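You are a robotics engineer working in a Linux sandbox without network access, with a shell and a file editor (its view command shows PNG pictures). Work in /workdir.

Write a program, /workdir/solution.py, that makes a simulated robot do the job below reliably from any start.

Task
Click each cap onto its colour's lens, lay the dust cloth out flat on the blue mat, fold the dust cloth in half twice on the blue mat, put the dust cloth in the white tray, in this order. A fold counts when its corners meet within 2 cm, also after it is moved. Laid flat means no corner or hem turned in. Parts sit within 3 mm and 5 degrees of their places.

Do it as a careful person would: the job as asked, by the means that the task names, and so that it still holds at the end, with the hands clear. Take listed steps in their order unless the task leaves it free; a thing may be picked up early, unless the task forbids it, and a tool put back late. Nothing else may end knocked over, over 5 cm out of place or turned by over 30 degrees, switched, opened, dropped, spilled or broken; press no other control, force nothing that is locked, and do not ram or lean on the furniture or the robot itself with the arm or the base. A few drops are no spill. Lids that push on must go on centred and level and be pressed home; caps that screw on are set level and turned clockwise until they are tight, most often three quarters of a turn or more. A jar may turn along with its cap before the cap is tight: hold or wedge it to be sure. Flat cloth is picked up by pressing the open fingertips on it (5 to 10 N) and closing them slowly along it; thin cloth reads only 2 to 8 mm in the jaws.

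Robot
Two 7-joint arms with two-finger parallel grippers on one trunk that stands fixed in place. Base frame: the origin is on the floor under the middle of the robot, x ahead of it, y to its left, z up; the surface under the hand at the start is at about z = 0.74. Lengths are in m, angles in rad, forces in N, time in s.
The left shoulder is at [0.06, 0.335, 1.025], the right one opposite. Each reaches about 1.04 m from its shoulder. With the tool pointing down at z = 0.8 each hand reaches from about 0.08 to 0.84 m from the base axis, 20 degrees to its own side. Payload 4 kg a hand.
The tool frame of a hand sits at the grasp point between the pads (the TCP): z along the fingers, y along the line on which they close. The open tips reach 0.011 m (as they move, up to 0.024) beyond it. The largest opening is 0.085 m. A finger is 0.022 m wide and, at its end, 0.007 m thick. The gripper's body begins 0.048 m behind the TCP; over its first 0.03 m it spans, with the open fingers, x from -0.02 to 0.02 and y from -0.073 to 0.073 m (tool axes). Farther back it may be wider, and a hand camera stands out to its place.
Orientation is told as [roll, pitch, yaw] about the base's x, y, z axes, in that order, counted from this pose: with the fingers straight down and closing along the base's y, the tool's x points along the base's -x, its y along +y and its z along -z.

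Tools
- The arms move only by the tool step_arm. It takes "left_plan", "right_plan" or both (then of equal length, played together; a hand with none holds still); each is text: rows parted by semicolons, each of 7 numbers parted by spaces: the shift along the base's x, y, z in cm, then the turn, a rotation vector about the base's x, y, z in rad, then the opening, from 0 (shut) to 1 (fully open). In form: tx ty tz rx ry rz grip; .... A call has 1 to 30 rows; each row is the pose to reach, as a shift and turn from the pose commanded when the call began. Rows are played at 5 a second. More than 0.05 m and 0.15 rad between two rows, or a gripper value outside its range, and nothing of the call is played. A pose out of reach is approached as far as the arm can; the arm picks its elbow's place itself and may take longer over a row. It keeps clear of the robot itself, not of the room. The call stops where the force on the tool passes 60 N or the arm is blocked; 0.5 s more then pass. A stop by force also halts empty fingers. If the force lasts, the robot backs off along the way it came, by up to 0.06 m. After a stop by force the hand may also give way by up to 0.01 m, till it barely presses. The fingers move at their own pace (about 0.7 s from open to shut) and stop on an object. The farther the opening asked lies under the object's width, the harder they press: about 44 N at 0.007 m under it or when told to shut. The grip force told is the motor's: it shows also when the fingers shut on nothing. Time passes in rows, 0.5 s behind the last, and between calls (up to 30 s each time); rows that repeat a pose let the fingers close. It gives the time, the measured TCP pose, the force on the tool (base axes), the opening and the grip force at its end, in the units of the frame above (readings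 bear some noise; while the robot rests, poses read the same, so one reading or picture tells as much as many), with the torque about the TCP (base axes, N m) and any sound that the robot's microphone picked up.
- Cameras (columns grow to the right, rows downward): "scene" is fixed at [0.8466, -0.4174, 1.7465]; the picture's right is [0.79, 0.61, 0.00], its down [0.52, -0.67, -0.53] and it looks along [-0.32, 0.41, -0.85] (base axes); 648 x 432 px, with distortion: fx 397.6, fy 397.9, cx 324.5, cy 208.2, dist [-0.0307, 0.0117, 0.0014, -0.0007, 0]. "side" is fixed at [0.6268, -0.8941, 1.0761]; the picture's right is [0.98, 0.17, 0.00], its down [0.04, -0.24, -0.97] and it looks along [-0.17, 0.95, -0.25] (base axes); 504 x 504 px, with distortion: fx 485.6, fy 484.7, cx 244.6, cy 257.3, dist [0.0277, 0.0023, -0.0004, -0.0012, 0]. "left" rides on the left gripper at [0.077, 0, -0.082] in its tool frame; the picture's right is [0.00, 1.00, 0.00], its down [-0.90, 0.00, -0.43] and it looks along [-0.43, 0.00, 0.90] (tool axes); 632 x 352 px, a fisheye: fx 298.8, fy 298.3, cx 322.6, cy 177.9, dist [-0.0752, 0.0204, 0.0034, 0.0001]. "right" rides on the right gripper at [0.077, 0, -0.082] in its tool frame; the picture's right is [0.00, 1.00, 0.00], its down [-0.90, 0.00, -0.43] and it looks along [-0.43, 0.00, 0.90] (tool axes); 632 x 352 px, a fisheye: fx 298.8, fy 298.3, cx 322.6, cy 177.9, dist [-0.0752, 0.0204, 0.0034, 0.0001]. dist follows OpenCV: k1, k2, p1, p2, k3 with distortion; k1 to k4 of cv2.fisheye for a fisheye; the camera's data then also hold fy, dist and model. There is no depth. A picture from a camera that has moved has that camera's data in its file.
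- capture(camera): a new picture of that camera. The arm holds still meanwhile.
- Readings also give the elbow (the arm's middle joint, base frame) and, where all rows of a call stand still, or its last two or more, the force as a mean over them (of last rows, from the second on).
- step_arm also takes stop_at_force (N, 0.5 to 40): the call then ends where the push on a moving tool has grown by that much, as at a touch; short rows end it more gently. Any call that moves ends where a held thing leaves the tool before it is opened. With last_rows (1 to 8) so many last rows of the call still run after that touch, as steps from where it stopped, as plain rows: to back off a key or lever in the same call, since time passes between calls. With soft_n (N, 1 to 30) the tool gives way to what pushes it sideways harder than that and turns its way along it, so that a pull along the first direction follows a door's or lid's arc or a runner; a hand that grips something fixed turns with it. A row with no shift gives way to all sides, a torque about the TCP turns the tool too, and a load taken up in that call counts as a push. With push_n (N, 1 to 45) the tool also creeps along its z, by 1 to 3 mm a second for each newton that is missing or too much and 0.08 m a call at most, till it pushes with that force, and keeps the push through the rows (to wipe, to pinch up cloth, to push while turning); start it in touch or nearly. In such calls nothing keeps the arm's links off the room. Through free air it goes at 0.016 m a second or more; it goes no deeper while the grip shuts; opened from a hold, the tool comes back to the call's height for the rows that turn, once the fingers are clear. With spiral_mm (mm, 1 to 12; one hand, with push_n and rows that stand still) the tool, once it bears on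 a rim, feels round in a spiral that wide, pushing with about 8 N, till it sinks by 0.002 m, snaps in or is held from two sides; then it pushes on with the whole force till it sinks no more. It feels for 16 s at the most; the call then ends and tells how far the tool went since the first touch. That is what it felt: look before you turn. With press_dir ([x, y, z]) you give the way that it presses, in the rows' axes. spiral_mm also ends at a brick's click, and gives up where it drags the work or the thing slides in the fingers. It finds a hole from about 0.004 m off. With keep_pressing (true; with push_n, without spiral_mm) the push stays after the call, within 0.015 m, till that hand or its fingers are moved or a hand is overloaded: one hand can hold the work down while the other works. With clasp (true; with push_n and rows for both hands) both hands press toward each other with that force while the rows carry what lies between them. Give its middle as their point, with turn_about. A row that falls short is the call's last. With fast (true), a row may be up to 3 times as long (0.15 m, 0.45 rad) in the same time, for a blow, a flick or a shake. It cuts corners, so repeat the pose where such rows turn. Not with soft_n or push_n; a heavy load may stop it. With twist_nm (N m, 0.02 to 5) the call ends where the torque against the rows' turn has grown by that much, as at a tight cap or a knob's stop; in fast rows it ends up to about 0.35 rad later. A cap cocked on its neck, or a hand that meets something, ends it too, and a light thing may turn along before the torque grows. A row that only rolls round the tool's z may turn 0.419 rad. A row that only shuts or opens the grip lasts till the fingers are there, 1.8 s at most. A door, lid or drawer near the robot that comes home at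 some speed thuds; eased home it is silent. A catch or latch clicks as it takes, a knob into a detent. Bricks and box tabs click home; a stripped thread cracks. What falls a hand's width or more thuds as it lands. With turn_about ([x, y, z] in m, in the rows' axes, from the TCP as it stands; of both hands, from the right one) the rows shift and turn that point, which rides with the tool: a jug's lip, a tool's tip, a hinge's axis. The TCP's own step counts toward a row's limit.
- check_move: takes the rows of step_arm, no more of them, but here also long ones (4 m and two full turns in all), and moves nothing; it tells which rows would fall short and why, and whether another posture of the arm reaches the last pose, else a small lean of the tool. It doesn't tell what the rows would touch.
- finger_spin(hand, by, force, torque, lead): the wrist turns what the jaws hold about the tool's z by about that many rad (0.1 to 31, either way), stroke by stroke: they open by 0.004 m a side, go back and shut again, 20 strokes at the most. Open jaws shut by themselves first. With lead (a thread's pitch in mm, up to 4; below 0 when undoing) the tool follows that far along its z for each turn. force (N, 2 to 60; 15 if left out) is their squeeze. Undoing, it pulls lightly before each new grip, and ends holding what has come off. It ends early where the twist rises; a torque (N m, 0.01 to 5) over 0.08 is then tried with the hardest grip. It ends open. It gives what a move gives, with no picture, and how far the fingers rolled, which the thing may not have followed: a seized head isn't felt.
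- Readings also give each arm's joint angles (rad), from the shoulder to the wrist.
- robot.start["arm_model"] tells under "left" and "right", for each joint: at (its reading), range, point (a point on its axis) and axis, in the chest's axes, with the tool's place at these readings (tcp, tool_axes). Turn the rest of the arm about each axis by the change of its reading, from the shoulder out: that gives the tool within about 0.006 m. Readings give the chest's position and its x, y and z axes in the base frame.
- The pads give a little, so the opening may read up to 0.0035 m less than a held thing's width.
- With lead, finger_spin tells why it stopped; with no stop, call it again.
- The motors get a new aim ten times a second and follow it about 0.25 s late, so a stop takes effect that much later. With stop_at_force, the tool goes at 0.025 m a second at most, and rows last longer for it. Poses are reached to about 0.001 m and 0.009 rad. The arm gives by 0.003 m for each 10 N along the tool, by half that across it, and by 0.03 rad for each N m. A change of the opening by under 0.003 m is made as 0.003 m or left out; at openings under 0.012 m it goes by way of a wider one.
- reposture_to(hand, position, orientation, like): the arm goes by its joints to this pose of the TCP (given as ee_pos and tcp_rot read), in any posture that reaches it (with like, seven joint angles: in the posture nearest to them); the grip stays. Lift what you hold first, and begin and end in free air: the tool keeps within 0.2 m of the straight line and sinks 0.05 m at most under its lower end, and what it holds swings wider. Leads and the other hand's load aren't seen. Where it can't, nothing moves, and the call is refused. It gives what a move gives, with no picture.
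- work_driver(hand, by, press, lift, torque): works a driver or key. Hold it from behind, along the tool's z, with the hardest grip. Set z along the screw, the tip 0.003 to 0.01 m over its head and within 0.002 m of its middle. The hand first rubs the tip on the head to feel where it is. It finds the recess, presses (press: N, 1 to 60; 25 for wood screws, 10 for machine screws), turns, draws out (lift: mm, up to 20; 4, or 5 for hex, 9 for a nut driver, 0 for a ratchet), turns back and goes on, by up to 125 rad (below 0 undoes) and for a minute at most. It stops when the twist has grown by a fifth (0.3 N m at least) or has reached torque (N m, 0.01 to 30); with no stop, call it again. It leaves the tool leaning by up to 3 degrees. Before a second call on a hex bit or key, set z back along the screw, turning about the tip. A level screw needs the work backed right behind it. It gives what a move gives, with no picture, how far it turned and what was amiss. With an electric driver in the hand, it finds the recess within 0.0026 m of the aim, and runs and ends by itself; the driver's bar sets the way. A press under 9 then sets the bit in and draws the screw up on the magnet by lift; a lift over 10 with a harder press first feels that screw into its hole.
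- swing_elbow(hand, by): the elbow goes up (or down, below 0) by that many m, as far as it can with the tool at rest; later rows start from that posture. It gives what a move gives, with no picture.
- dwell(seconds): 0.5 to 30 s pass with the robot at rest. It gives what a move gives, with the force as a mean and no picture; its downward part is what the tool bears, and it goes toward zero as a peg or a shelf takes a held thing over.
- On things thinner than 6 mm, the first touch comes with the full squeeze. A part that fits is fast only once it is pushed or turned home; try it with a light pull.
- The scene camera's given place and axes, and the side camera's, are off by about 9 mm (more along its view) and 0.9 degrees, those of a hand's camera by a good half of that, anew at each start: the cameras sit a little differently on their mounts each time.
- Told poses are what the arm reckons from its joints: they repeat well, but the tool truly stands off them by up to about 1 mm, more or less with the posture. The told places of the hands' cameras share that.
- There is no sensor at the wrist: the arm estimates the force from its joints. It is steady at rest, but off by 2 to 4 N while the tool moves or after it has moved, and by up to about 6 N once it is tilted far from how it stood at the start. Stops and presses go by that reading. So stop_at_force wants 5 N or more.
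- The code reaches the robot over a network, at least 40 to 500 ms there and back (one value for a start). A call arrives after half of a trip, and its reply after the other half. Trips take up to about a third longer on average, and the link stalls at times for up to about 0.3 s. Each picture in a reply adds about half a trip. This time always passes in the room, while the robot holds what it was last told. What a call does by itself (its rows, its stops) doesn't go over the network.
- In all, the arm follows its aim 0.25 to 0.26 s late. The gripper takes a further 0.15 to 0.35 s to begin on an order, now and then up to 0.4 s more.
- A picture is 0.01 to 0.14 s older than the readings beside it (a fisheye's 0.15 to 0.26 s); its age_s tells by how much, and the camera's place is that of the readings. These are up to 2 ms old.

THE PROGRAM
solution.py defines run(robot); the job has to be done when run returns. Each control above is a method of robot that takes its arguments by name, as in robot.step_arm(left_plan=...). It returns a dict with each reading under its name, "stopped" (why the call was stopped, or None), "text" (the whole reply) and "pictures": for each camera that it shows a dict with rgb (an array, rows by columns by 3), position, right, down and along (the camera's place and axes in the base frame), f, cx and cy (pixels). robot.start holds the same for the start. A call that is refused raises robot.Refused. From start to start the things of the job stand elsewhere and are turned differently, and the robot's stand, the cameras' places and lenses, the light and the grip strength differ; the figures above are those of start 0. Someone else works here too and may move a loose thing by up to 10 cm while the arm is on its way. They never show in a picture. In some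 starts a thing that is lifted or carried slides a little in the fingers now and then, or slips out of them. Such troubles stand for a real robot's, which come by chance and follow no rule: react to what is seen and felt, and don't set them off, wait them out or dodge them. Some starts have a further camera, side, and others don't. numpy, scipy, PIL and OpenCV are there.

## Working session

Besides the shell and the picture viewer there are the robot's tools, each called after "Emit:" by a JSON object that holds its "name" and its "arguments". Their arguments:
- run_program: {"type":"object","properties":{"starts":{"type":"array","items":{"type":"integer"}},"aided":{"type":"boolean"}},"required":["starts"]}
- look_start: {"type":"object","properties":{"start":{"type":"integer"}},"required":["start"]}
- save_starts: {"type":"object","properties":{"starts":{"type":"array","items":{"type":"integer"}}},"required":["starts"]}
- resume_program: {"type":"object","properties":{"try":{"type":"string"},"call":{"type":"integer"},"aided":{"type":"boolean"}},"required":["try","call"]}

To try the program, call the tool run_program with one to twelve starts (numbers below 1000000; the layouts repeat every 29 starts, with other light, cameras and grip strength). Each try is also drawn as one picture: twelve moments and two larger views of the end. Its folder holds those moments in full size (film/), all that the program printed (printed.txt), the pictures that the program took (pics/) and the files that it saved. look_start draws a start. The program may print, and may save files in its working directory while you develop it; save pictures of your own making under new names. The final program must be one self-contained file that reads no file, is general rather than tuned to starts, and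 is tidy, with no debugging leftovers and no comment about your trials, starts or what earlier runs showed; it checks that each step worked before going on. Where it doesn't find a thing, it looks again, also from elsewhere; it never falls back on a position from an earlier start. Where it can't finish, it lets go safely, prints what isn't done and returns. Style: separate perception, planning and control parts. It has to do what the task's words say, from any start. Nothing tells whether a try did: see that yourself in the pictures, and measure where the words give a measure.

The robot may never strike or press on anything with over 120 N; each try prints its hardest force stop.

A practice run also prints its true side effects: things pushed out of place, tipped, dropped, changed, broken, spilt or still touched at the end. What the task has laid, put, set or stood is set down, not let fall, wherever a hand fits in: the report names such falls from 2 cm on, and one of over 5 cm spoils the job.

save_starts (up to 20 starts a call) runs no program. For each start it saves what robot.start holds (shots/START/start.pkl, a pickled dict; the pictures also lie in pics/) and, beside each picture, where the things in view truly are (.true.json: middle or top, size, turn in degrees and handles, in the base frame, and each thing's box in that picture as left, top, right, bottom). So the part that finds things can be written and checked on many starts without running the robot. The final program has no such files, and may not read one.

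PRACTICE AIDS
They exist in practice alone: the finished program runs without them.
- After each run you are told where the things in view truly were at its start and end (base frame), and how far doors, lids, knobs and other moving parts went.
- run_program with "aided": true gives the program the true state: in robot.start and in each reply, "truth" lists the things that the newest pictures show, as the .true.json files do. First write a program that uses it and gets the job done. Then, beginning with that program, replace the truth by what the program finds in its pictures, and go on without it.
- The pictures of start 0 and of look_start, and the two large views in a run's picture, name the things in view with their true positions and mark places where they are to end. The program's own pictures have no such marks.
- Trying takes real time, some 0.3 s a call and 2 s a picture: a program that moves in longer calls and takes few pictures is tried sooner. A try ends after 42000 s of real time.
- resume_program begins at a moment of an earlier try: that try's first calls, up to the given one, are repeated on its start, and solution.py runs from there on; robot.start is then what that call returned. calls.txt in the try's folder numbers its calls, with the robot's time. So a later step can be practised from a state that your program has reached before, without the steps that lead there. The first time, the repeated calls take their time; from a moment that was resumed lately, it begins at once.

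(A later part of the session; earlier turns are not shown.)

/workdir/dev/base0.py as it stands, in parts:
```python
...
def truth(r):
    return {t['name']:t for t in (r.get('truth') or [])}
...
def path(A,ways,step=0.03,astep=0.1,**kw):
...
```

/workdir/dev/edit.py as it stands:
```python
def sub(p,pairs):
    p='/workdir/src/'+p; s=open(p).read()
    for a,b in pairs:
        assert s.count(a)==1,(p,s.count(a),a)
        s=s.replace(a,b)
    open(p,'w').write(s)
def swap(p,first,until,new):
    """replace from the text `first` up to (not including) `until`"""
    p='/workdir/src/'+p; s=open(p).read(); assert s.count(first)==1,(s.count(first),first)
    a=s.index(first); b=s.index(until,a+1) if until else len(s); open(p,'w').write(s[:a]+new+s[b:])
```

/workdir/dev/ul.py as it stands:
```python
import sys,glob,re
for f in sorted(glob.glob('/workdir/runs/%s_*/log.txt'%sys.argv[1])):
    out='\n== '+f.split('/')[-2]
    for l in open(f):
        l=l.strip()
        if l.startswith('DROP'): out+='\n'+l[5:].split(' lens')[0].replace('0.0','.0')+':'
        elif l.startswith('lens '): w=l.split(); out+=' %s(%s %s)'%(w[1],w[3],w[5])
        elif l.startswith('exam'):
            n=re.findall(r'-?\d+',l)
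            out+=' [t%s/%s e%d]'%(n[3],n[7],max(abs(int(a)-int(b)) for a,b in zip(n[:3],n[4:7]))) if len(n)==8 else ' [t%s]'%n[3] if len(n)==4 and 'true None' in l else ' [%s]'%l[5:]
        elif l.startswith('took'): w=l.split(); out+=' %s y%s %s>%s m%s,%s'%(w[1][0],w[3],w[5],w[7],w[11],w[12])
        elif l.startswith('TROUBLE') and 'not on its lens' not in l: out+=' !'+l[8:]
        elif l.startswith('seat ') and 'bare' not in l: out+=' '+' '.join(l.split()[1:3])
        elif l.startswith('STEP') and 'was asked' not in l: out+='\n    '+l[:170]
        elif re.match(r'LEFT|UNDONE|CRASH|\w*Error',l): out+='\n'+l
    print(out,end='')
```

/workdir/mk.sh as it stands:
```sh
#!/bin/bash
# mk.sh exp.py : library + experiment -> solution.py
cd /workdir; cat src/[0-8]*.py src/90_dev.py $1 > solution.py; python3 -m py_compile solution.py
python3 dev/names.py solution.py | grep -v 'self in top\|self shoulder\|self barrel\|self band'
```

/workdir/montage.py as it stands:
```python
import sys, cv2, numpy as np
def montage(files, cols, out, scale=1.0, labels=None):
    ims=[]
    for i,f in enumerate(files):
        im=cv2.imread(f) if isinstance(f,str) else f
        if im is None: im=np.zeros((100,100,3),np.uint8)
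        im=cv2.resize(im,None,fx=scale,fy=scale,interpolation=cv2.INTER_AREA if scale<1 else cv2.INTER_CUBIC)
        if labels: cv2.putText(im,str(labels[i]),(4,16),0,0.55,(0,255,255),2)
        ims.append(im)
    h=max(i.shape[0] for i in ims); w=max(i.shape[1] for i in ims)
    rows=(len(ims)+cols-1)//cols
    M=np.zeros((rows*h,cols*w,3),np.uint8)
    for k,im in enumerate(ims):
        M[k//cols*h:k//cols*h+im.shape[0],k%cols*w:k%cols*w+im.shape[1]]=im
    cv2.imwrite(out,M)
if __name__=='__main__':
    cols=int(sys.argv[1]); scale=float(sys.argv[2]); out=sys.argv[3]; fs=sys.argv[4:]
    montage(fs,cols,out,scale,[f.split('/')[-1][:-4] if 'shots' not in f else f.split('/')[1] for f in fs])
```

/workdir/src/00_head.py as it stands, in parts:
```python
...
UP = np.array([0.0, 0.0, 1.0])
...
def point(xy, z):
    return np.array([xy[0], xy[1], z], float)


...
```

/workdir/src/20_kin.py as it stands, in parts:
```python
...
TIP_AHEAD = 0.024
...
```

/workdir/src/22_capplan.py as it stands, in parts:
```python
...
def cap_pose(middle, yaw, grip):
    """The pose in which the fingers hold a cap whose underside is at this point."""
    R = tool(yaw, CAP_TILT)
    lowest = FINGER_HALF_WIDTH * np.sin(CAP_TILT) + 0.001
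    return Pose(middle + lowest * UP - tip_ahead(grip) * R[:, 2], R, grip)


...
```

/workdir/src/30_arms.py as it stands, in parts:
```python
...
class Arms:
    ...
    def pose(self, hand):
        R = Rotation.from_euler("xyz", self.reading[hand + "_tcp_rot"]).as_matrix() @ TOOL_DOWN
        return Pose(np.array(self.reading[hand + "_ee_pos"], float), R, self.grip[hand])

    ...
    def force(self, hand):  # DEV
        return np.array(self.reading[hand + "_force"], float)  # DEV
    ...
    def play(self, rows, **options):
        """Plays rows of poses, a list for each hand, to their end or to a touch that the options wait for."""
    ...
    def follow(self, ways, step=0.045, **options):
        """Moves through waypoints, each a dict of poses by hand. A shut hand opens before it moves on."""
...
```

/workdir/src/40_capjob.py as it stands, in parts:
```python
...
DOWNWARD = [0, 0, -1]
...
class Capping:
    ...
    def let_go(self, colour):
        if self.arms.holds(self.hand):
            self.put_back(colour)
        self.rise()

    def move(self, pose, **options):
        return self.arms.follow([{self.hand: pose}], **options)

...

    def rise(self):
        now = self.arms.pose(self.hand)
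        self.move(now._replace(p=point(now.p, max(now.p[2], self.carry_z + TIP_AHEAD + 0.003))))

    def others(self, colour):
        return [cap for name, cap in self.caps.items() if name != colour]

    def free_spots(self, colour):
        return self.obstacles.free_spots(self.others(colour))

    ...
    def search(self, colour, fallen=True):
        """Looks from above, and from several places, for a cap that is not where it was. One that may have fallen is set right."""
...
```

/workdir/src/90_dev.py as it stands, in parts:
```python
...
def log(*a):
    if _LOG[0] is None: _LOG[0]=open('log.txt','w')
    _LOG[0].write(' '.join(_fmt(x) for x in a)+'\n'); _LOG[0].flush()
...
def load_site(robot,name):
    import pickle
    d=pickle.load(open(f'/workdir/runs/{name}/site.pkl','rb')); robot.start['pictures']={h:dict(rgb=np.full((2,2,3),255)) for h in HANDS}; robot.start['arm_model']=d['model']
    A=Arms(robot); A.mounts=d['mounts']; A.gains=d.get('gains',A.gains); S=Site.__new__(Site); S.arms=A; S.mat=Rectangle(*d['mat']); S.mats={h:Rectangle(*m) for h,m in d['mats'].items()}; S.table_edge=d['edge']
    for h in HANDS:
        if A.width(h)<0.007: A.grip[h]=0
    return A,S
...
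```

Emit:
{"name": "run_program", "arguments": {"starts": [342,343,344], "aided": true}}

```text
start 342: the program ran to its end; ended at 701 s after 486 calls; force stops 0; side effects: none; picture: runs/205_start342/film.png
truly, at the start (base frame, m): purple lens cap middle [0.77, -0.499, 0.746], turned 80.0 degrees; red lens cap middle [0.753, -0.433, 0.746], turned 13.0 degrees; yellow lens cap middle [0.481, -0.471, 0.746], turned -97.0 degrees; green lens cap middle [0.671, -0.453, 0.746], turned 61.0 degrees; blue lens cap middle [0.569, -0.453, 0.746], turned -61.0 degrees; dust cloth middle [0.667, -0.033, 0.751], its own corners [[0.587, -0.256, 0.743], [0.718, -0.159, 0.743], [0.754, 0.185, 0.762], [0.638, 0.092, 0.743]], 38% lying open; blue mat top [0.675, -0.06, 0.742], turned -90.0 degrees; white tray top [0.698, 0.343, 0.744], turned -88.0 degrees; chamber cover middle [0.58, -0.62, 0.757], turned -90.0 degrees; scrap tray middle [0.72, -0.62, 0.751], turned -90.0 degrees
truly, at the end (base frame, m): purple lens cap middle [0.503, -0.37, 0.776], turned 3.0 degrees; red lens cap middle [0.555, -0.37, 0.782], turned -57.0 degrees; yellow lens cap middle [0.611, -0.37, 0.79], turned -93.0 degrees; green lens cap middle [0.643, -0.389, 0.772], turned 145.0 degrees; blue lens cap middle [0.733, -0.37, 0.786], turned -73.0 degrees; dust cloth middle [0.667, -0.033, 0.751], its own corners [[0.587, -0.256, 0.743], [0.718, -0.159, 0.743], [0.754, 0.185, 0.762], [0.638, 0.092, 0.743]], 38% lying open; blue mat top [0.675, -0.06, 0.742], turned -90.0 degrees; white tray top [0.698, 0.343, 0.744], turned -88.0 degrees; microscope leaflet middle [0.901, -0.54, 0.873], turned 90.0 degrees; scrap tray middle [0.72, -0.62, 0.751], turned -90.0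 degrees; chamber cover middle [0.58, -0.62, 0.757], turned -90.0 degrees; white tray middle [0.698, 0.343, 0.755], turned -88.0 degrees
purple cap: it is not on its lens
red cap: it is not on its lens
green cap: it does not come to lie right
green cap: the fingers do not get at it
green cap: the fingers do not get at it
green cap: the fingers do not get at it
blue cap: it is not on its lens

start 343: the program ran to its end; ended at 431 s after 289 calls; force stops 0; side effects: none; picture: runs/205_start343/film.png
truly, at the start (base frame, m): purple lens cap middle [0.737, -0.281, 0.746], turned 178.0 degrees; red lens cap middle [0.675, -0.32, 0.746], turned 43.0 degrees; yellow lens cap middle [0.489, -0.391, 0.746], turned 9.0 degrees; green lens cap middle [0.75, -0.342, 0.746], turned 60.0 degrees; blue lens cap middle [0.565, -0.327, 0.746], turned 80.0 degrees; dust cloth middle [0.715, 0.074, 0.751], its own corners [[0.553, -0.098, 0.743], [0.712, -0.061, 0.743], [0.885, 0.237, 0.761], [0.74, 0.2, 0.743]], 39% lying open; blue mat top [0.675, 0.09, 0.742], turned -90.0 degrees; white tray top [0.649, 0.489, 0.744], turned -89.0 degrees; chamber cover middle [0.58, -0.47, 0.757], turned -90.0 degrees; scrap tray middle [0.72, -0.47, 0.751], turned -90.0 degrees
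truly, at the end (base frame, m): purple lens cap middle [0.503, -0.22, 0.776], turned 173.0 degrees; red lens cap middle [0.498, -0.559, 0.746], turned -25.0 degrees; yellow lens cap middle [0.611, -0.22, 0.79], turned -32.0 degrees; green lens cap middle [0.67, -0.22, 0.778], turned 79.0 degrees; blue lens cap middle [0.733, -0.22, 0.786], turned 129.0 degrees; dust cloth middle [0.715, 0.074, 0.751], its own corners [[0.551, -0.097, 0.743], [0.712, -0.061, 0.743], [0.885, 0.237, 0.761], [0.74, 0.2, 0.743]], 39% lying open; blue mat top [0.675, 0.09, 0.742], turned -90.0 degrees; white tray top [0.649, 0.489, 0.744], turned -89.0 degrees; microscope leaflet middle [0.901, -0.39, 0.873], turned 90.0 degrees; scrap tray middle [0.72, -0.47, 0.751], turned -90.0 degrees; chamber cover middle [0.58, -0.47, 0.757], turned -90.0 degrees; white tray middle [0.649, 0.489, 0.755], turned -89.0 degrees; eyepiece cover middle [1.075, -0.33, 0.746], turned 90.0 degrees; cage eyepiece middle [1.16, -0.263, 0.766], turned 90.0 degrees; draw tube middle [1.16, -0.325, 0.773], turned 90.0 degrees; yellow patch plug middle [1.137, -0.043, 0.746], turned 90.0 degrees
red cap: it is not on its lens
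red cap: it left the fingers on the way
red cap: it is not on its lens
red cap: it has slid in the fingers
red cap: it was not between the fingers

start 344: the program ran to its end; ended at 872 s after 585 calls; force stops 0; side effects: none; picture: runs/205_start344/film.png
truly, at the start (base frame, m): purple lens cap middle [0.623, -0.453, 0.746], turned 176.0 degrees; red lens cap middle [0.569, -0.445, 0.746], turned 24.0 degrees; yellow lens cap middle [0.502, -0.459, 0.746], turned -93.0 degrees; green lens cap middle [0.691, -0.459, 0.746], turned -123.0 degrees; blue lens cap middle [0.493, -0.573, 0.746], turned -101.0 degrees; dust cloth middle [0.714, -0.074, 0.751], its own corners [[0.606, -0.287, 0.743], [0.75, -0.205, 0.743], [0.829, 0.131, 0.761], [0.701, 0.053, 0.743]], 39% lying open; blue mat top [0.675, -0.06, 0.742], turned -90.0 degrees; white tray top [0.684, 0.352, 0.744], turned -89.0 degrees; chamber cover middle [0.58, -0.62, 0.757], turned -90.0 degrees; scrap tray middle [0.72, -0.62, 0.751], turned -90.0 degrees
truly, at the end (base frame, m): purple lens cap middle [0.525, -0.368, 0.766], turned -99.0 degrees; red lens cap middle [0.555, -0.37, 0.782], turned 43.0 degrees; yellow lens cap middle [0.611, -0.37, 0.79], turned 0.0 degrees; green lens cap middle [0.688, -0.378, 0.773], turned -114.0 degrees; blue lens cap middle [0.733, -0.37, 0.787], turned -122.0 degrees; dust cloth middle [0.714, -0.074, 0.751], its own corners [[0.606, -0.287, 0.743], [0.75, -0.205, 0.743], [0.829, 0.131, 0.761], [0.701, 0.053, 0.743]], 39% lying open; blue mat top [0.675, -0.06, 0.742], turned -90.0 degrees; white tray top [0.684, 0.352, 0.744], turned -89.0 degrees; microscope leaflet middle [0.901, -0.541, 0.873], turned 90.0 degrees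; scrap tray middle [0.72, -0.62, 0.751], turned -90.0 degrees; chamber cover middle [0.583, -0.633, 0.757], turned -95.0 degrees; white tray middle [0.684, 0.352, 0.755], turned -89.0 degrees; yellow patch plug middle [1.137, -0.193, 0.746], turned 90.0 degrees
purple cap: it is not in sight
purple cap: it is not in sight
purple cap: it is not in sight
purple cap: it is not in sight
yellow cap: it is not on its lens
green cap: it was not between the fingers
green cap: it is not in sight
green cap: it is not in sight
green cap: it is not in sight
blue cap: it is not on its lens
```

```bash
cd /workdir && python3 dev/ul.py 205
```

```text
== 205_start342
purple .0066 ([558 -257 748] 180): bare(0.30 0.30) [t180/180 e2] T y1.7 0.6>-0.97 m-18,8 [t91/90 e1] T y4.3 0.3>-0.97 m8,7 [t0/0 e1] home(1.11 0.79) 1 home
red .0035 ([533 -437 746] 180): bare(0.26 0.25) [t180/180 e1] T y2.6 0.6>-0.97 m2,7 [t91/90 e2] T y4.3 0.3>-0.97 m8,7 [t0/0 e1] home(1.03 0.86) 1 home
yellow .0027 ([611 -370 791] 0): home(1.04 0.72) 1 home
green .0064 ([643 -389 772] 105): bare(0.33 0.32) [t107/105 e2] F y0.5 0.3>-0.97 m-12,3 [t107/105 e2] F y-2.6 -0.3>0.60 m-11,7 [t108/105 e2] F y0.5 0.3>-0.97 m-10,1 [t108/105 e2] F y-2.6 -0.3>0.60 m-11,7 [t108/105 e1] F y0.5 0.3>-0.97 m-11,1 !green it does not come to lie right [t108/105 e2] !green the fingers do not get at it [t109/105 e1] !green the fingers do not get at it [t107/105 e2] !green the fingers do not get at it
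blue .0064 ([781 -322 747] 176): bare(0.28 0.27) [t180/176 e4] T y1.0 0.6>-0.97 m-14,5 [t90/90 e1] T y1.5 -0.6>0.60 m8,9 [t0/0 e2] home(1.04 0.86) 1 home
UNDONE (green)
== 205_start343
purple .0022 ([503 -220 777] 0): home(1.13 0.85) 1 home
red .0045 ([593 -150 748] 0): bare(0.26 0.21) [t0/0 e1]
LEFT 2 1 0.0026 stopped in row 2 (right hand): the held thing left the tool; the commanded pose is now the bare(0.25 0.22) [t180/175 e2] T y1.8 0.6>-0.97 m-18,8 [t90/90 e2] T y4.3 0.3>-0.97 m7,4 [t0/0 e1] !red it has slid in the fingers [t0/0 e1] !red it was not between the fingers
yellow .0023 ([611 -220 791] 0): home(1.02 0.83) 1 home
green .0027 ([670 -220 779] 0): home(1.03 0.62) 1 home
blue .0025 ([733 -220 787] 0): home(1.08 0.65) 1 home
UNDONE (red)
== 205_start344
purple .0059 ([525 -368 766] 90): bare(0.36 0.30) !purple it is not in sight [purple None true ([525 -368 766] 90)] [purple None true ([525 -368 766] 90)] [purple None true ([525 -368 766] 90)] !purple it is not in sight [purple None true ([525 -368 766] 90)] [purple None true ([525 -368 766] 90)] [purple None true ([525 -368 766] 90)] !purple it is not in sight [purple None true ([525 -368 766] 90)] [purple None true ([525 -368 766] 90)] [purple None true ([525 -368 766] 90)] !purple it is not in sight
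red .0025 ([555 -370 783] 0): home(1.00 0.78) 1 home
yellow .0048 ([651 -329 753] 153): bare(0.25 0.22) [t180/153 e1] T y1.5 0.3>-0.97 m-10,-1
LEFT 21 1 0.0001 stopped in row 21 (right hand): the held thing left the tool; the commanded pose is now th [t180] T y0.9 0.6>-0.97 m9,-5 [t91/90 e1] T y5.1 0.3>-0.97 m7,-8 [t0/0 e1] home(0.99 0.78) 1 home !green it was not between the fingers
green .0062 ([696 -382 772] 90): bare(0.30 0.24) [green None true ([696 -382 772] 90)] !green it is not in sight [green None true ([696 -382 772] 90)] [green None true ([696 -382 772] 90)] !green it is not in sight [green None true ([696 -382 772] 90)] [green None true ([696 -382 772] 90)] !green it is not in sight
blue .0068 ([793 -406 748] 175): bare(0.26 0.20) [t180/175 e2] F y0.8 0.6>-0.97 m-12,-0 [t180/175 e2] T y-0.6 0.6>-0.97 m-10,2 [t91/90 e1] T y4.2 0.3>-0.97 m7,-2 [t0/0 e1] home(0.99 0.72) 1 home
UNDONE (purple green)
```

```bash
cd /workdir && tail -12 runs/205_start344/log.txt | cut -c1-250; tail -12 runs/205_start344/calls.txt | tr '\n' ';'; f=$(ls runs/205_start344/pics/*_right.png | tail -2); python3 montage.py 2 1 dev/m.png $f; grep -A12 "DROP red" runs/205_start343/log.txt | cut -c1-200 | head -5;  grep -B3 -A8 "red it has slid" runs/205_start343/log.txt | cut -c1-250
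```

```text
  exam blue ([679 -471 762] t91) true ([679 -470 762] 90)
  took True yaw 4.2 tilt 0.3 -> -0.97 up 0.95 m 7 -2 0.0440 [0.0 -0.2 -0.0] to [677 -470]
  exam blue ([676 -471 746] t0) true ([675 -471 746] 0)
TROUBLE blue it is not on its lens
 grasp [676 -471 740] [676 -472 740] 4795 1.00
 carry slid [0.4 -0.7 0.0] 5513 0.96 0.0440
 push depth 0.0064 -2.3000 (h: [0.0009, 0.0001, -0.0053]) : it sank and bears again, or is held from tw
  lens home barrel 0.99 joint 0.72
  STEP t=864.8 stopped in row 1 (right hand): the force on the tool changed by as much as was asked; the commanded pose now l  r [0.7344, -0.372, 0.817] F[-1.9, -2.5, -2.4] w0.0000
 press 1 [-24 -1.6 45] [-0.2 -0.7 24]
 seat 1 home barrel 0.97 joint 0.65 ([733 -370 787] 0)
UNDONE (purple green)
574 856.5 s step_arm;575 858.0 s step_arm;576 859.1 s dwell;577 859.2 s capture;578 861.6 s step_arm;579 862.9 s step_arm;580 864.8 s step_arm;581 867.3 s step_arm;582 868.1 s step_arm;583 871.1 s step_arm;584 872.2 s dwell;585 872.3 s capture;DROP red 0.0045 ([593 -150 748] 0) lens [554 -221]
  lens bare barrel 0.26 joint 0.21
 seat 0 bare barrel 0.26 joint 0.21 ([593 -150 748] 0)
  exam red ([592 -151 749] t0) true ([593 -150 748] 0)
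TROUBLE red it is not on its lens
TROUBLE red it is not on its lens
 grasp [494 -463 740] [494 -463 740] 3695 0.96
 carry slid [-0.6 4.7 0.0] 3544 0.67 0.0317
TROUBLE red it has slid in the fingers
  STEP t=274.5 stopped in row 1 (right hand): the force on the tool changed by as much as was asked; the commanded pose now l  r [0.4895, -0.4679, 0.7655] F[0.1, -3.3, 1.7] w0.0317
  exam red ([494 -464 747] t0) true ([495 -463 746] 0)
 grasp [494 -464 740] None 3544 0.67
TROUBLE red it was not between the fingers
 grasp [488 -391 740] [488 -391 740] 4570 1.00
 carry slid [2.4 0.7 0.0] 4664 0.79 0.0360
DROP yellow 0.0023 ([611 -220 791] 0) lens [610 -221]
  lens home barrel 1.02 joint 0.83
```

View /workdir/dev/m.png

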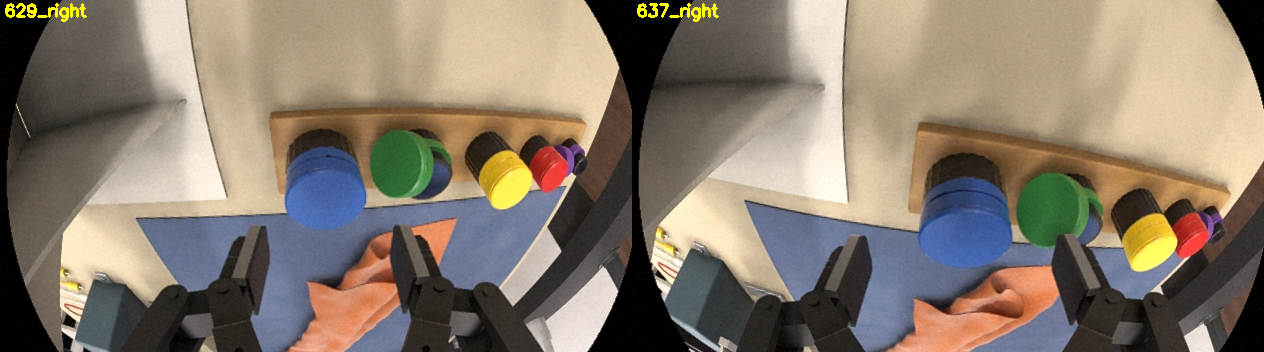

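```bash
cd /workdir && python3 - <<'E'
import glob,re,collections
C=collections.Counter(); P=collections.Counter(); J=collections.defaultdict(list); odd=[]
home={503:776,555:782,611:790,670:778,733:786}
for f in sorted(glob.glob('runs/*/log.txt')):
    if int(f[5:8])<46: continue
    press=None
    for l in open(f):
        if l.startswith(' press '): press=l.strip()
        m=re.match(r' seat (\d) home.*\(\[(\d+) -\d+ (\d+)\] (\d+)\)',l)
        if m:
            x=min(home,key=lambda k:abs(k-int(m[2]))); dz=int(m[3])-home[x]; C[(m[1],dz,press is not None)]+=1
            if press: P[(press.split()[-1],dz)]+=1
            j=re.search(r'joint (\S+)',l)
            if j: J[dz].append(float(j[1]))
            if dz or m[1]=='0': odd.append((f[5:-8],x,dz,press))
        if l.startswith(' seat'): press=None
print(C); print(sorted(P.items())); print({k:sorted(v) for k,v in J.items()}); print(odd[:20])
E
grep -h "^  lens home" runs/20[345]*/log.txt | awk '{print $6}' | sort | tr '\n' ' '
```

```text
Counter({('1', 0, True): 248, ('1', 0, False): 35, ('1', 1, True): 1})
[(('19.2]', 0), 1), (('21]', 0), 29), (('22]', 0), 138), (('23]', 0), 71), (('24]', 0), 9), (('24]', 1), 1)]
{0: [0.68, 0.75, 0.77, 0.8, 0.81, 0.82, 0.83, 0.84, 0.84, 0.84, 0.84, 0.84, 0.85, 0.85, 0.86, 0.86, 0.86, 0.86, 0.87, 0.87, 0.88, 0.88, 0.88, 0.88, 0.89, 0.89, 0.89, 0.89, 0.89, 0.89, 0.9, 0.9, 0.91, 0.92, 0.92, 0.92, 0.92, 0.92, 0.92, 0.93, 0.93, 0.93, 0.93, 0.94, 0.95, 0.95, 0.95], 1: [0.65]}
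[('205_start344', 733, 1, 'press 1 [-24 -1.6 45] [-0.2 -0.7 24]')]
0.61 0.62 0.64 0.65 0.67 0.68 0.68 0.69 0.70 0.72 0.72 0.72 0.74 0.75 0.76 0.76 0.77 0.78 0.78 0.78 0.78 0.78 0.78 0.79 0.79 0.81 0.82 0.82 0.83 0.83 0.83 0.83 0.84 0.85 0.85 0.85 0.86 0.86 0.88 0.88 0.88 0.89 0.89 0.89 0.91 0.93 0.94 0.95 
```

```bash
cd /workdir && cat > exp/u4.py <<'E'
def run(robot):
    A,S=load_site(robot,'205_start344'); h='right'
    def say(tag): print(tag,[l for l in A.reading['text'].splitlines() if l.startswith('heard')],A.reading['right_ee_pos'],A.reading['right_force'],A.reading['stopped'])
    def tr():
        r=robot.capture(camera='scene'); t=truth(r); print({k:v for k,v in t.get('blue lens cap',{}).items() if k!='box'},[l for l in r['text'].splitlines() if l.startswith('heard')])
    say('start'); tr()
    A.play({h:[A.pose(h)]*10},push_n=45,press_dir=DOWNWARD,keep_pressing=True); say('press'); tr()
    p=A.pose(h); A.follow([{h:p._replace(p=p.p+0.02*UP)}]); say('rise'); tr()
    A.follow([{h:p._replace(p=p.p-0.005*UP)}],stop_at_force=8); say('touch')
    A.play({h:[A.pose(h)]*10},push_n=45,press_dir=DOWNWARD,keep_pressing=True); say('press'); tr()
    p=A.pose(h); A.follow([{h:p._replace(p=p.p+0.02*UP)}]); say('rise'); tr()
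E
./mk.sh exp/u4.py | grep -v "ATTR? self \(axis\|radius\)"
```

```text
(no output)
```

Emit:
{"name": "resume_program", "arguments": {"try": "205_start344", "call": 580, "aided": true}}

```text
start 344: the program ran to its end; ended at 873 s after 10 calls; force stops 0; side effects: lc cap blue is still touched; picture: runs/206_start344/film.png
truly, at the start (base frame, m): purple lens cap middle [0.623, -0.453, 0.746], turned 176.0 degrees; red lens cap middle [0.569, -0.445, 0.746], turned 24.0 degrees; yellow lens cap middle [0.502, -0.459, 0.746], turned -93.0 degrees; green lens cap middle [0.691, -0.459, 0.746], turned -123.0 degrees; blue lens cap middle [0.493, -0.573, 0.746], turned -101.0 degrees; dust cloth middle [0.714, -0.074, 0.751], its own corners [[0.606, -0.287, 0.743], [0.75, -0.205, 0.743], [0.829, 0.131, 0.761], [0.701, 0.053, 0.743]], 39% lying open; blue mat top [0.675, -0.06, 0.742], turned -90.0 degrees; white tray top [0.684, 0.352, 0.744], turned -89.0 degrees; chamber cover middle [0.58, -0.62, 0.757], turned -90.0 degrees; scrap tray middle [0.72, -0.62, 0.751], turned -90.0 degrees
truly, at the end (base frame, m): purple lens cap middle [0.525, -0.368, 0.766], turned -99.0 degrees; red lens cap middle [0.555, -0.37, 0.782], turned 43.0 degrees; yellow lens cap middle [0.611, -0.37, 0.79], turned 0.0 degrees; green lens cap middle [0.688, -0.378, 0.773], turned -114.0 degrees; blue lens cap middle [0.733, -0.37, 0.787], turned -122.0 degrees; dust cloth middle [0.714, -0.074, 0.751], its own corners [[0.606, -0.287, 0.743], [0.75, -0.205, 0.743], [0.829, 0.131, 0.761], [0.701, 0.053, 0.743]], 39% lying open; blue mat top [0.675, -0.06, 0.742], turned -90.0 degrees; white tray top [0.684, 0.352, 0.744], turned -89.0 degrees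; microscope leaflet middle [0.901, -0.541, 0.873], turned 90.0 degrees; scrap tray middle [0.72, -0.62, 0.751], turned -90.0 degrees; chamber cover middle [0.583, -0.633, 0.757], turned -95.0 degrees; white tray middle [0.684, 0.352, 0.755], turned -89.0 degrees; yellow patch plug middle [1.137, -0.193, 0.746], turned 90.0 degrees
start ['heard: snap'] [0.7345, -0.372, 0.817] [-1.9, -2.5, -2.4] stopped in row 1 (right hand): the force on the tool changed by as much as was asked; the commanded pose now lies on the row's line, as far along as the tool got
{'name': 'blue lens cap', 'centre': [0.733, -0.37, 0.787], 'size': [0.044, 0.044, 0.012], 'yaw': -122.0, 'tilt': 0, 'foot_top_z': [0.781, 0.793]} []
press [] [0.7346, -0.3718, 0.8164] [-23.7, -1.5, 45.1] None
{'name': 'blue lens cap', 'centre': [0.733, -0.37, 0.787], 'size': [0.044, 0.044, 0.012], 'yaw': -122.0, 'tilt': 0, 'foot_top_z': [0.781, 0.793]} []
rise [] [0.7347, -0.3717, 0.8166] [-11.1, -2.1, 19.0] None
{'name': 'blue lens cap', 'centre': [0.733, -0.37, 0.787], 'size': [0.044, 0.044, 0.012], 'yaw': -122.0, 'tilt': 0, 'foot_top_z': [0.781, 0.793]} []
touch [] [0.7346, -0.3717, 0.8165] [-13.9, -2.1, 25.4] None
press [] [0.7346, -0.3717, 0.8164] [-22.9, -1.6, 45.0] None
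{'name': 'blue lens cap', 'centre': [0.733, -0.37, 0.787], 'size': [0.044, 0.044, 0.012], 'yaw': -122.0, 'tilt': 0, 'foot_top_z': [0.781, 0.793]} []
rise [] [0.7347, -0.3716, 0.8165] [-11.3, -2.2, 20.6] None
{'name': 'blue lens cap', 'centre': [0.733, -0.37, 0.787], 'size': [0.044, 0.044, 0.012], 'yaw': -122.0, 'tilt': 0, 'foot_top_z': [0.781, 0.793]} []
```

```bash
cd /workdir && python3 - <<'E'
import sys; sys.path.insert(0,'dev')
from edit import *
swap('40_capjob.py','    def rise(self):','    def others(','''    def rise(self):
        """Lifts the fingers over the lenses; an arm that has given way to a push needs more than one move for that."""
        height = self.carry_z + TIP_AHEAD + 0.003
        for _ in range(4):
            now = self.arms.pose(self.hand)
            if now.p[2] < height - 0.002:
                self.move(now._replace(p=point(now.p, height)))

''')
sub('40_capjob.py',[('''        self.rise()
        self.move(cap_pose(point(lens.xy, self.carry_z), yaw, 1))''','''        self.rise()
        log(" risen", self.arms.pose(self.hand).p - top, self.arms.force(self.hand) / 1000)  # DEV
        self.move(cap_pose(point(lens.xy, self.carry_z), yaw, 1))''')])
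E
grep -n "keep_pressing\|push_n" src/[0-8]*.py | cut -c1-170; cat src/50_clothjob.py
```

```text
src/40_capjob.py:248:            self.arms.play({self.hand: [self.arms.pose(self.hand)] * 12}, push_n=14, press_dir=DOWNWARD, spiral_mm=5)
src/40_capjob.py:289:        self.arms.play({self.hand: [self.arms.pose(self.hand)] * 10}, push_n=45, press_dir=DOWNWARD, keep_pressing=True)
src/50_clothjob.py:112:                        for hand, poses in strokes.items()}, push_n=9, press_dir=DOWNWARD)
src/50_clothjob.py:127:                        for hand, nip in nips.items()}, push_n=5, press_dir=DOWNWARD)
src/50_clothjob.py:198:                        for hand, (start, end) in strokes.items()}, push_n=6, press_dir=DOWNWARD)


# ---------------------------------------------------------------------------
# Control: the cloth
# ---------------------------------------------------------------------------

PLEAT_WIDTHS = (0.00175, 0.0045)
STACK_WIDTHS = (0.0035, 0.008)
CLOTH_TRIES = 16


class ClothWork:
    """Both hands spread the cloth, fold it twice and put it in the tray."""

    def __init__(self, arms, site):
        self.arms, self.site, self.mat = arms, site, site.mat
        self.tray = self.half = self.folded = None
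        self.folds = 0
        self.spreads = 0
        self.shakes = 0

    def finish(self):
        """Goes on from wherever a trouble has left the cloth; gives the steps that are left undone."""
        for _ in range(CLOTH_TRIES):
            try:
                if self.folds < 2:
                    self.fold_again(self.fold_once(*self.lay_flat()))
                self.stow()
                return []
            except SETBACKS as trouble:
                print(f"cloth: {trouble}")
                log("TROUBLE", trouble); log_cloth(self.arms, "then")  # DEV
                self.let_go()
        return ["folding the cloth"] * (self.folds < 2) + ["putting the cloth in the tray"]

    def lift(self, hands, height):
        self.arms.follow([{hand: pose._replace(p=pose.p + height * UP) for hand in hands if (pose := self.arms.pose(hand))}])

    def rise(self):
        """Lifts the hands that are near the table."""
        low = [hand for hand in HANDS if self.arms.pose(hand).p[2] < TABLE_Z + 0.12]
        if low:
            self.lift(low, 0.07)

    def slip_off(self, hand):
        """Opens a hand and draws it back along its fingers."""
        pose = self.arms.pose(hand)
        pose = pose._replace(grip=max(pose.grip, 0.3))
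        back = pose._replace(p=pose.p - 0.045 * pose.R[:, 2])
        self.arms.follow([{hand: pose}, {hand: back}, {hand: back._replace(p=point(back.p, max(back.p[2], TABLE_Z + 0.16)))}])

    def part_hands(self):
        poses = self.arms.poses()
        if hand_gap(*poses.values()) < 0.03:
            apart = unit(point(balls(poses["left"]).mean(0) - balls(poses["right"]).mean(0), 0))
            self.arms.follow([{hand: pose._replace(p=pose.p + 0.02 * (SIDE[hand] * apart + UP)) for hand, pose in poses.items()}])

    def let_go(self):
        """Sets down what the hands hold, and takes them clear, as far as each of these moves succeeds."""
        with suppress(Trouble):
            self.part_hands()
        aloft = [hand for hand in HANDS if self.arms.holds(hand) and tips_of(self.arms.pose(hand))[2] > MAT_Z + 0.05][:1]
        others = sorted((hand for hand in HANDS if hand not in aloft), key=lambda hand: -SIDE[hand] * self.arms.pose(hand).p[1])
        for move, hands in ((self.slip_off, others), (self.step_aside, others), (self.trail, aloft)):
            for hand in hands:
                with suppress(Trouble):
                    move(hand)

    def step_aside(self, hand):
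        """Comes back from among the tall things first, as a move by the joints may swing wide."""
        pose = self.arms.pose(hand)
        if pose.p[0] > self.mat.x - 0.1:
            self.arms.travel({hand: Pose(np.array([self.mat.x - 0.15, pose.p[1], TABLE_Z + 0.28]), tool(azimuth(-pose.R[:, 0])), 1)})
        self.arms.reposture(hand, aside_pose(hand, self.mat))

    def trail(self, hand):
        self.arms.follow(trailing_way(hand, self.arms.pose(hand), self.mat), step=0.035)
        self.slip_off(hand)
        self.folds = 0

    def carry(self, ways, step):
        """Moves the held cloth, and checks that the hands still have it."""
        self.arms.follow(ways, step=step)
        if not all(self.arms.holds(hand) for hand in ways[0]):
            raise Trouble("it has left the fingers")

    def look_over(self):
        """Lifts both hands over the mat and takes their pictures."""
        self.rise()
        self.arms.travel({hand: overview_pose(hand, self.mat) for hand in HANDS})
        views = self.arms.look(*HANDS)
        log_cloth(self.arms, "overview")  # DEV
        return views

    def overview(self):
        """The cloth's outline; where it is not on the mat, or has been on its way to the tray, it is looked for there too."""
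        views = self.look_over()
        if self.tray is None:
            with suppress(Trouble):
                return Outline(views, self.mat)
        return Outline(views + self.look_at_tray(), self.mat)

    def press_along(self, strokes, outline, radius):
        """Presses the fingertips on the cloth, if it still lies as it did, and keeps them pressed through some poses."""
        starts = {hand: poses[0] for hand, poses in strokes.items()}
        self.arms.travel({hand: pose._replace(p=pose.p + 0.046 * UP) for hand, pose in starts.items()})
        self.arms.follow([starts], stop_at_force=15)
        if not all(outline.matches(view, tips_of(pose)[:2], radius) for view, pose in zip(self.arms.look(*starts), starts.values())):
            log(" match", DEBUG["match"])  # DEV
            raise Trouble("it has been moved")
        self.arms.play({hand: [pose._replace(p=pose.p + self.arms.pose(hand).p - poses[0].p) for pose in poses]
                        for hand, poses in strokes.items()}, push_n=9, press_dir=DOWNWARD)

    def pinch(self, nips, outline, radius):
        self.press_along({hand: [nip_pose(nip, 0.004)._replace(grip=share * nip.opening) for share in (1, 1, 0, 0)]
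                          for hand, nip in nips.items()}, outline, radius)
        self.lift(nips, 0.025)
        log(" pinch", DEBUG["match"], [rel_near(self.arms, hand) for hand in nips])  # DEV

    def has_pleat(self, hand):
        return PLEAT_WIDTHS[0] < self.arms.width(hand) < PLEAT_WIDTHS[1]

    def unpinch(self, nips):
        """Sets the pleats down and opens the fingers along the cloth, which smooths them out."""
        self.arms.follow([{hand: nip_pose(nip, 0.003)._replace(grip=0) for hand, nip in nips.items()}])
        self.arms.play({hand: [self.arms.pose(hand)._replace(grip=share * nip.opening) for share in (0, 0, 1)]
                        for hand, nip in nips.items()}, push_n=5, press_dir=DOWNWARD)
        self.lift(nips, 0.04)

    def take_corner(self, hand, corner):
        """Looks at a corner from close by and pinches it, anew after each miss; gives the corner as it was taken."""
        nip = corner_nip(hand, corner)[0]
        for attempt in range(5):
            self.arms.travel({hand: nip_pose(nip, 0.14)._replace(grip=1)})
            outline = Outline(self.arms.look(hand), self.mat)
            was = corner.xy  # DEV
            seen = outline.corner_near(corner.xy, 0.04)
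            if seen and corner_nip(hand, seen._replace(way=corner.way)):
                corner = seen._replace(way=corner.way)
            elif abs(outline.depth(nip.xy) - 0.015) > 0.013:
                self.spreads += 1
                raise Trouble("a corner is not where it was")
            k = true_corners(self.arms, 0); log(" corner", hand, "%.2f" % corner.flaw, "moved", corner.xy - was, "err", k is not None and min(corner.xy - k[:, :2], key=np.linalg.norm))  # DEV
            nip = corner_nip(hand, corner)[0]
            self.pinch({hand: nip}, outline, 0.05)
            if self.has_pleat(hand) or attempt >= 2 and self.arms.holds(hand):
                return corner
            self.unpinch({hand: nip})
        raise Trouble("the fingers got no hold of a corner")

    def spread(self, corners):
        self.spreads += 1
        if hand_gap(self.arms.pose("left"), nip_pose(corner_nip("right", corners["right"])[0], 0.14)) < 0.1:
            self.arms.travel({"left": aside_pose("left", self.mat)})
        corners["right"] = self.take_corner("right", corners["right"])
        self.arms.follow([{"right": SpreadPlan(corners, self.mat).making_room("right")}])
        corners["left"] = self.take_corner("left", corners["left"])
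        plan = SpreadPlan(corners, self.mat)
        self.lift(HANDS, 0.05)
        self.arms.follow(plan.stretch(self.arms.poses()), stop_at_force=8)
        plan.note_span(self.arms.poses())
        log(" span", plan.half_span, [self.arms.force(hand) / 1000 for hand in HANDS])  # DEV
        self.carry(plan.hang(), 0.04)
        self.arms.follow(plan.lay(), step=0.025)
        log(" laid", [rel_near(self.arms, hand) for hand in HANDS])  # DEV
        self.arms.follow(plan.release(), step=0.012)

    def pick_up(self, hand, nip, outline):
        self.arms.travel({other: aside_pose(other, self.mat) for other in HANDS if other != hand})
        for _ in range(2):
            self.pinch({hand: nip}, outline, 0.05)
            if self.arms.holds(hand):
                return
        raise Trouble("the fingers closed on nothing")

    def unfold(self, outline):
        nip, way = unfolding(self.half, self.mat)
        self.half = None
        if outline.depth(nip.xy) > 0.01:
            self.pick_up("right", nip, outline)
            self.arms.follow(way, step=0.03)
            self.slip_off("right")
            self.folds = 0

    def shake_out(self, outline):
        """Undoes folds and tangles, each time from another side, so that other corners show."""
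        hand, nip = loose_end(outline, self.mat, -2.0 + 2.4 * self.shakes)
        self.shakes += 1
        self.pick_up(hand, nip, outline)
        self.trail(hand)
        self.spreads = 0

    def slide(self, strokes):
        """Presses the shut fingertips on the cloth and slides it over the mat."""
        self.arms.travel({hand: nip_pose(start, 0.05) for hand, (start, _) in strokes.items()})
        self.arms.follow([{hand: nip_pose(start, 0.004) for hand, (start, _) in strokes.items()}])
        self.arms.play({hand: [between(nip_pose(start, 0.004), nip_pose(end, 0.004), share) for share in (0, 0, *np.linspace(0, 1, 11))]
                        for hand, (start, end) in strokes.items()}, push_n=6, press_dir=DOWNWARD)
        log(" slide", [(a.xy, b.xy - a.xy) for a, b in strokes.values()])  # DEV
        self.lift(strokes, 0.03)

    def lay_flat(self):
        """Works on the cloth till it lies flat; gives its outline and its corners."""
        smoothed = 0
        for _ in range(10):
            outline = self.overview()
            corners = outline.flat_corners()
            log("flat?", corners is not None, DEBUG["flat"], "area %.3f" % (outline.area / CLOTH_SIZE.prod()))  # DEV
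            if corners is not None and (smoothed or not self.spreads):
                self.folds = self.spreads = 0
                return outline, corners
            smoothed = smoothed + 1 if outline.area > 0.9 * CLOTH_SIZE.prod() and smoothed < 2 else 0
            if smoothed:
                self.slide(drawing_strokes(outline, self.mat))
            elif self.half:
                self.unfold(outline)
            elif self.folds == 0 and self.spreads < 4 and (corners := short_edge(outline, self.mat)):
                log("spread", DEBUG["pairs"][:3], [k.xy for k in corners.values()])  # DEV
                self.spread(corners)
            else:
                self.shake_out(outline)
        raise Trouble("it does not lie flat")

    def pinch_middles(self, nips, outline):
        """Pinches the middles of edges, and checks that as much cloth lies on either side of each hand."""
        self.pinch(nips, outline, 0.2)
        for view, hand in zip(self.arms.look(*nips), nips):
            even = evenly_pleated(view, self.mat, tips_of(self.arms.pose(hand))[:2], nips[hand].yaw)
            log(" off", hand, even, DEBUG["ends"], "t", self.arms.reading["time_s"], "true", true_ends(self.arms, hand), "tips", *tips_of(self.arms.pose(hand))[:2], nips[hand].yaw)  # DEV
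            if not (even and self.has_pleat(hand)):
                self.unpinch(nips)
                raise Trouble("the fingers missed the middle of an edge")

    def fold_once(self, outline, corners):
        """Leaves the left hand on the crease; gives the rectangle of the halved cloth."""
        plan = FirstFoldPlan(outline, corners, self.mat, self.site.table_edge)
        self.pinch_middles(plan.nips, outline)
        self.folds = 1
        self.carry(plan.hang(), 0.03)
        self.carry(plan.lay(), 0.025)
        self.half = plan.goal
        self.arms.follow(plan.release(), step=0.03)
        self.lift(["right"], 0.08)
        self.arms.travel({"right": looking_pose(plan.goal.middle - 0.03 * plan.goal.axes[1], FOLD_YAW + np.pi, 0.26)})
        return self.halved(plan.goal)

    def halved(self, goal):
        outline, beyond = Outline(self.arms.look("right"), self.mat), self.site.table_edge + 0.005
        half = outline.sheet(HALF_SIZE, goal, beyond)
        log_cloth(self.arms, "half"); log("half", np.array(half), outline.fits(half, HALF_SIZE, HALF_PLAY, beyond), DEBUG["fits"])  # DEV
        if not outline.fits(half, HALF_SIZE, HALF_PLAY, beyond):
            raise Trouble("the first fold is askew")
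        return half

    def scoop_up(self, plan):
        first, *others = plan.approach()
        self.arms.travel(first)
        self.arms.follow(others)
        self.arms.follow(plan.scoop.close(), step=0.006)
        log(" scoop overhang", plan.scoop.overhang, rel_near(self.arms, plan.scoop.hand))  # DEV

    def fold_again(self, half):
        plan = SecondFoldPlan(half, self.mat, self.site.table_edge)
        self.arms.reposture("right", plan.above_corners(), WRIST_BENT_BACK)
        self.arms.follow(plan.approach())
        self.arms.follow(plan.scoop.close(), step=0.006)
        log(" scoop overhang", plan.scoop.overhang, rel_near(self.arms, plan.scoop.hand))  # DEV
        if not self.has_pleat("right"):
            raise Trouble("the fingers did not get both corners")
        self.half = None
        plan.note_holds({hand: tips_of(self.arms.pose(hand))[:2] for hand in HANDS})
        self.carry(plan.hang(), 0.03)
        self.carry(plan.lay(), 0.02)
        for ahead in (0.09, 0.04):
            self.carry(plan.back(ahead), 0.02)
            seen = {hand: lower_corner(view, self.mat, plan.lower[hand], plan.end.axes * [[-SIDE[hand]], [-1]])
                    for hand, view in zip(HANDS, self.arms.look(*HANDS))}
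            log_stack(self.arms, "seen " + _fmt([xy if xy is None else xy - plan.lower[hand] for hand, xy in seen.items()]), plan.end)  # DEV
            plan.note_corners(seen)
        DEBUG["end"] = plan.end  # DEV
        self.arms.follow(plan.land(), step=0.015)
        for hand in ("right", "left"):
            self.arms.follow(plan.release(hand), step=0.03)
        self.folds, self.folded = 2, plan.goal
        self.lift(HANDS, 0.08)

    def quartered(self, outline):
        """The rectangle of the twice folded cloth, turned about as it was last."""
        guess = Rectangle.around(outline.border)
        self.folded = outline.sheet(QUARTER_SIZE, guess._replace(yaw=self.folded.yaw + wrap(guess.yaw - self.folded.yaw, np.pi / 2)))
        log("folded", np.array(self.folded), "area %.3f" % (4 * outline.area / np.prod(CLOTH_SIZE)), outline.fits(self.folded, QUARTER_SIZE, QUARTER_PLAY), DEBUG["fits"])  # DEV
        if not outline.fits(self.folded, QUARTER_SIZE, QUARTER_PLAY):
            self.folds = 1
            raise Trouble("the second fold is askew")
        return self.folded

    def note_tray(self, hand, view):
        """Keeps the tray's place if a view confirms enough of its outline; tells whether it does."""
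        tray, confirmed = find_tray(view, self.site.mats[hand])
        log("tray", hand, tray and np.array(tray), confirmed, truth(self.arms.reading).get("white tray", {}).get("top"))  # DEV
        if confirmed > 0.65:
            self.tray = tray
        return confirmed > 0.65

    def look_at_tray(self):
        """The left hand's view of the tray; the right one looks too where that is not enough to tell its place."""
        views = []
        for hand, other in (HANDS, HANDS[::-1]):
            self.arms.travel({other: aside_pose(other, self.mat)})
            self.arms.travel({hand: tray_poses(self.mat)[hand]})
            views += self.arms.look(hand)
            if self.note_tray(hand, views[-1]):
                break
        if self.tray is None:
            raise Trouble("the tray is not in sight")
        self.arms.travel({"right": aside_pose("right", self.mat)})
        return views[:1]

    def shift(self, stroke, outline):
        self.press_along(stroke, outline, 0.15)
        self.lift(stroke, 0.06)

    def lay_in_tray(self, folded, outline):
        plan = StowPlan(folded, self.mat, self.site.table_edge)
        gaps(self.arms, "before", folded.yaw)  # DEV
        self.shift(plan.to_edge(), outline)
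        self.folded = plan.goal
        gaps(self.arms, "drawn", STOW_YAW); log_stack(self.arms, "at", Rectangle(*plan.goal.corners[3], STOW_YAW, 0, 0)); k = true_corners(self.arms, 0); log("  z", k is not None and k[:, 2] - TABLE_Z)  # DEV
        self.scoop_up(plan)
        gaps(self.arms, "scooped", STOW_YAW)  # DEV
        if not STACK_WIDTHS[0] < self.arms.width("left") < STACK_WIDTHS[1]:
            raise Trouble("the fingers did not get all four corners")
        self.carry(plan.hang() + plan.carry(self.tray), 0.035)
        self.note_tray("left", self.arms.look("left")[0])
        self.carry(plan.lay(self.tray), 0.025)
        self.arms.follow(plan.release(self.tray))
        self.rise()

    def stow(self):
        """Goes on till the cloth is seen folded and all inside the tray."""
        views = self.look_over()
        log_stack(self.arms, "released", DEBUG["end"])  # DEV
        views += self.look_at_tray()
        for _ in range(4):
            outline = Outline(views, self.mat)
            folded = self.quartered(outline)
            gaps(self.arms, "stow", self.tray.yaw); log("in tray", self.tray.outside(outline.border).max())  # DEV
            if self.tray.outside(outline.border).max() < -0.003:
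                return
            if self.tray.outside(folded.middle) < 0:
                self.shift(shifting(folded, self.tray, folded.axes @ (self.tray.middle - folded.middle) / 2), outline)
            else:
                self.lay_in_tray(folded, outline)
            views = self.look_at_tray()
        raise Trouble("it is not all inside the tray")
```

```bash
cd /workdir && ls runs | tail -3 && sed -n 25,95p src/40_capjob.py && cat final.sh mk.sh
```

```text
205_start343
205_start344
206_start344
            raise Trouble("the lenses are not in sight")
        lenses = list(self.lenses.values())
        self.caps = {colour: cap for colour in CAP_COLOURS if (cap := agreed_cap(views, colour, lenses))}
        self.obstacles = Obstacles(chart, clutter(views, chart) & (chart.xy[..., 0] > front), lenses, self.caps.values())
        self.carry_z = max(lens.top for lens in lenses) + 0.018
        # The middle of the held cap's underside, in the tool frame.
        self.offset = None
        self.failed_yaws = {colour: [] for colour in CAP_COLOURS}
        self.capped = set()

    def cap_all(self):
        """Gives the colours that are left undone. The pop of a cap that comes loose calls for another round."""
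        for _ in range(3):
            pops = self.arms.pops
            for colour in self.lenses:
                self.cap(colour)
            if self.arms.pops == pops:
                break
        return [colour for colour in CAP_COLOURS if colour not in self.capped]

    def cap(self, colour):
        for _ in range(CAP_TRIES):
            try:
                snaps = self.arms.snaps
                if colour not in self.capped:
                    self.pick(colour)
                    self.put_on(colour)
                self.make_fast(colour, snaps)
                return
            except SETBACKS as trouble:
                print(f"{colour} cap: {trouble}")
                log("TROUBLE", colour, trouble)  # DEV
                with suppress(*SETBACKS):
                    self.let_go(colour)

    def let_go(self, colour):
        if self.arms.holds(self.hand):
            self.put_back(colour)
        self.rise()

    def move(self, pose, **options):
        return self.arms.follow([{self.hand: pose}], **options)

    def set_grip(self, grip):
        self.move(self.arms.pose(self.hand)._replace(grip=grip))

    def look(self):
        return self.arms.look(self.hand)[0]

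    def rise(self):
        """Lifts the fingers over the lenses; an arm that has given way to a push needs more than one move for that."""
        height = self.carry_z + TIP_AHEAD + 0.003
        for _ in range(4):
            now = self.arms.pose(self.hand)
            if now.p[2] < height - 0.002:
                self.move(now._replace(p=point(now.p, height)))

    def others(self, colour):
        return [cap for name, cap in self.caps.items() if name != colour]

    def free_spots(self, colour):
        return self.obstacles.free_spots(self.others(colour))

    def merit_for(self, colour):
        clearance = partial(self.obstacles.clearance, caps=self.others(colour))
        return partial(pose_merit, self.hand, clearance=clearance, wound=self.arms.winding(self.hand))

    def yaw_for(self, colour, pose_at, failed=()):
        return best_yaw(pose_at, self.merit_for(colour), failed)

    def views_from(self, first, later=()):
#!/bin/bash
# tidy build: no DEV lines, two blank lines between top-level parts
cd /workdir; python3 - <<'Q'
import glob,re
parts=[]
for f in sorted(glob.glob('src/[0-8]*.py')):
    t=''.join(l for l in open(f) if not l.rstrip().endswith('# DEV')).strip('\n'); parts.append(t)
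s=re.sub(r'\n{4,}','\n\n\n','\n\n\n'.join(parts))+'\n'
assert not re.search(r'DEBUG|\blog\w*\(' ,s.replace('np.log(','')),re.findall(r'.*(?:DEBUG|\blog\w*\().*',s)
open('solution.py','w').write(s)
Q
python3 -m py_compile solution.py; python3 dev/names.py solution.py x; wc solution.py; awk 'length>135' solution.py | wc -l
#!/bin/bash
# mk.sh exp.py : library + experiment -> solution.py
cd /workdir; cat src/[0-8]*.py src/90_dev.py $1 > solution.py; python3 -m py_compile solution.py
python3 dev/names.py solution.py | grep -v 'self in top\|self shoulder\|self barrel\|self band'
```

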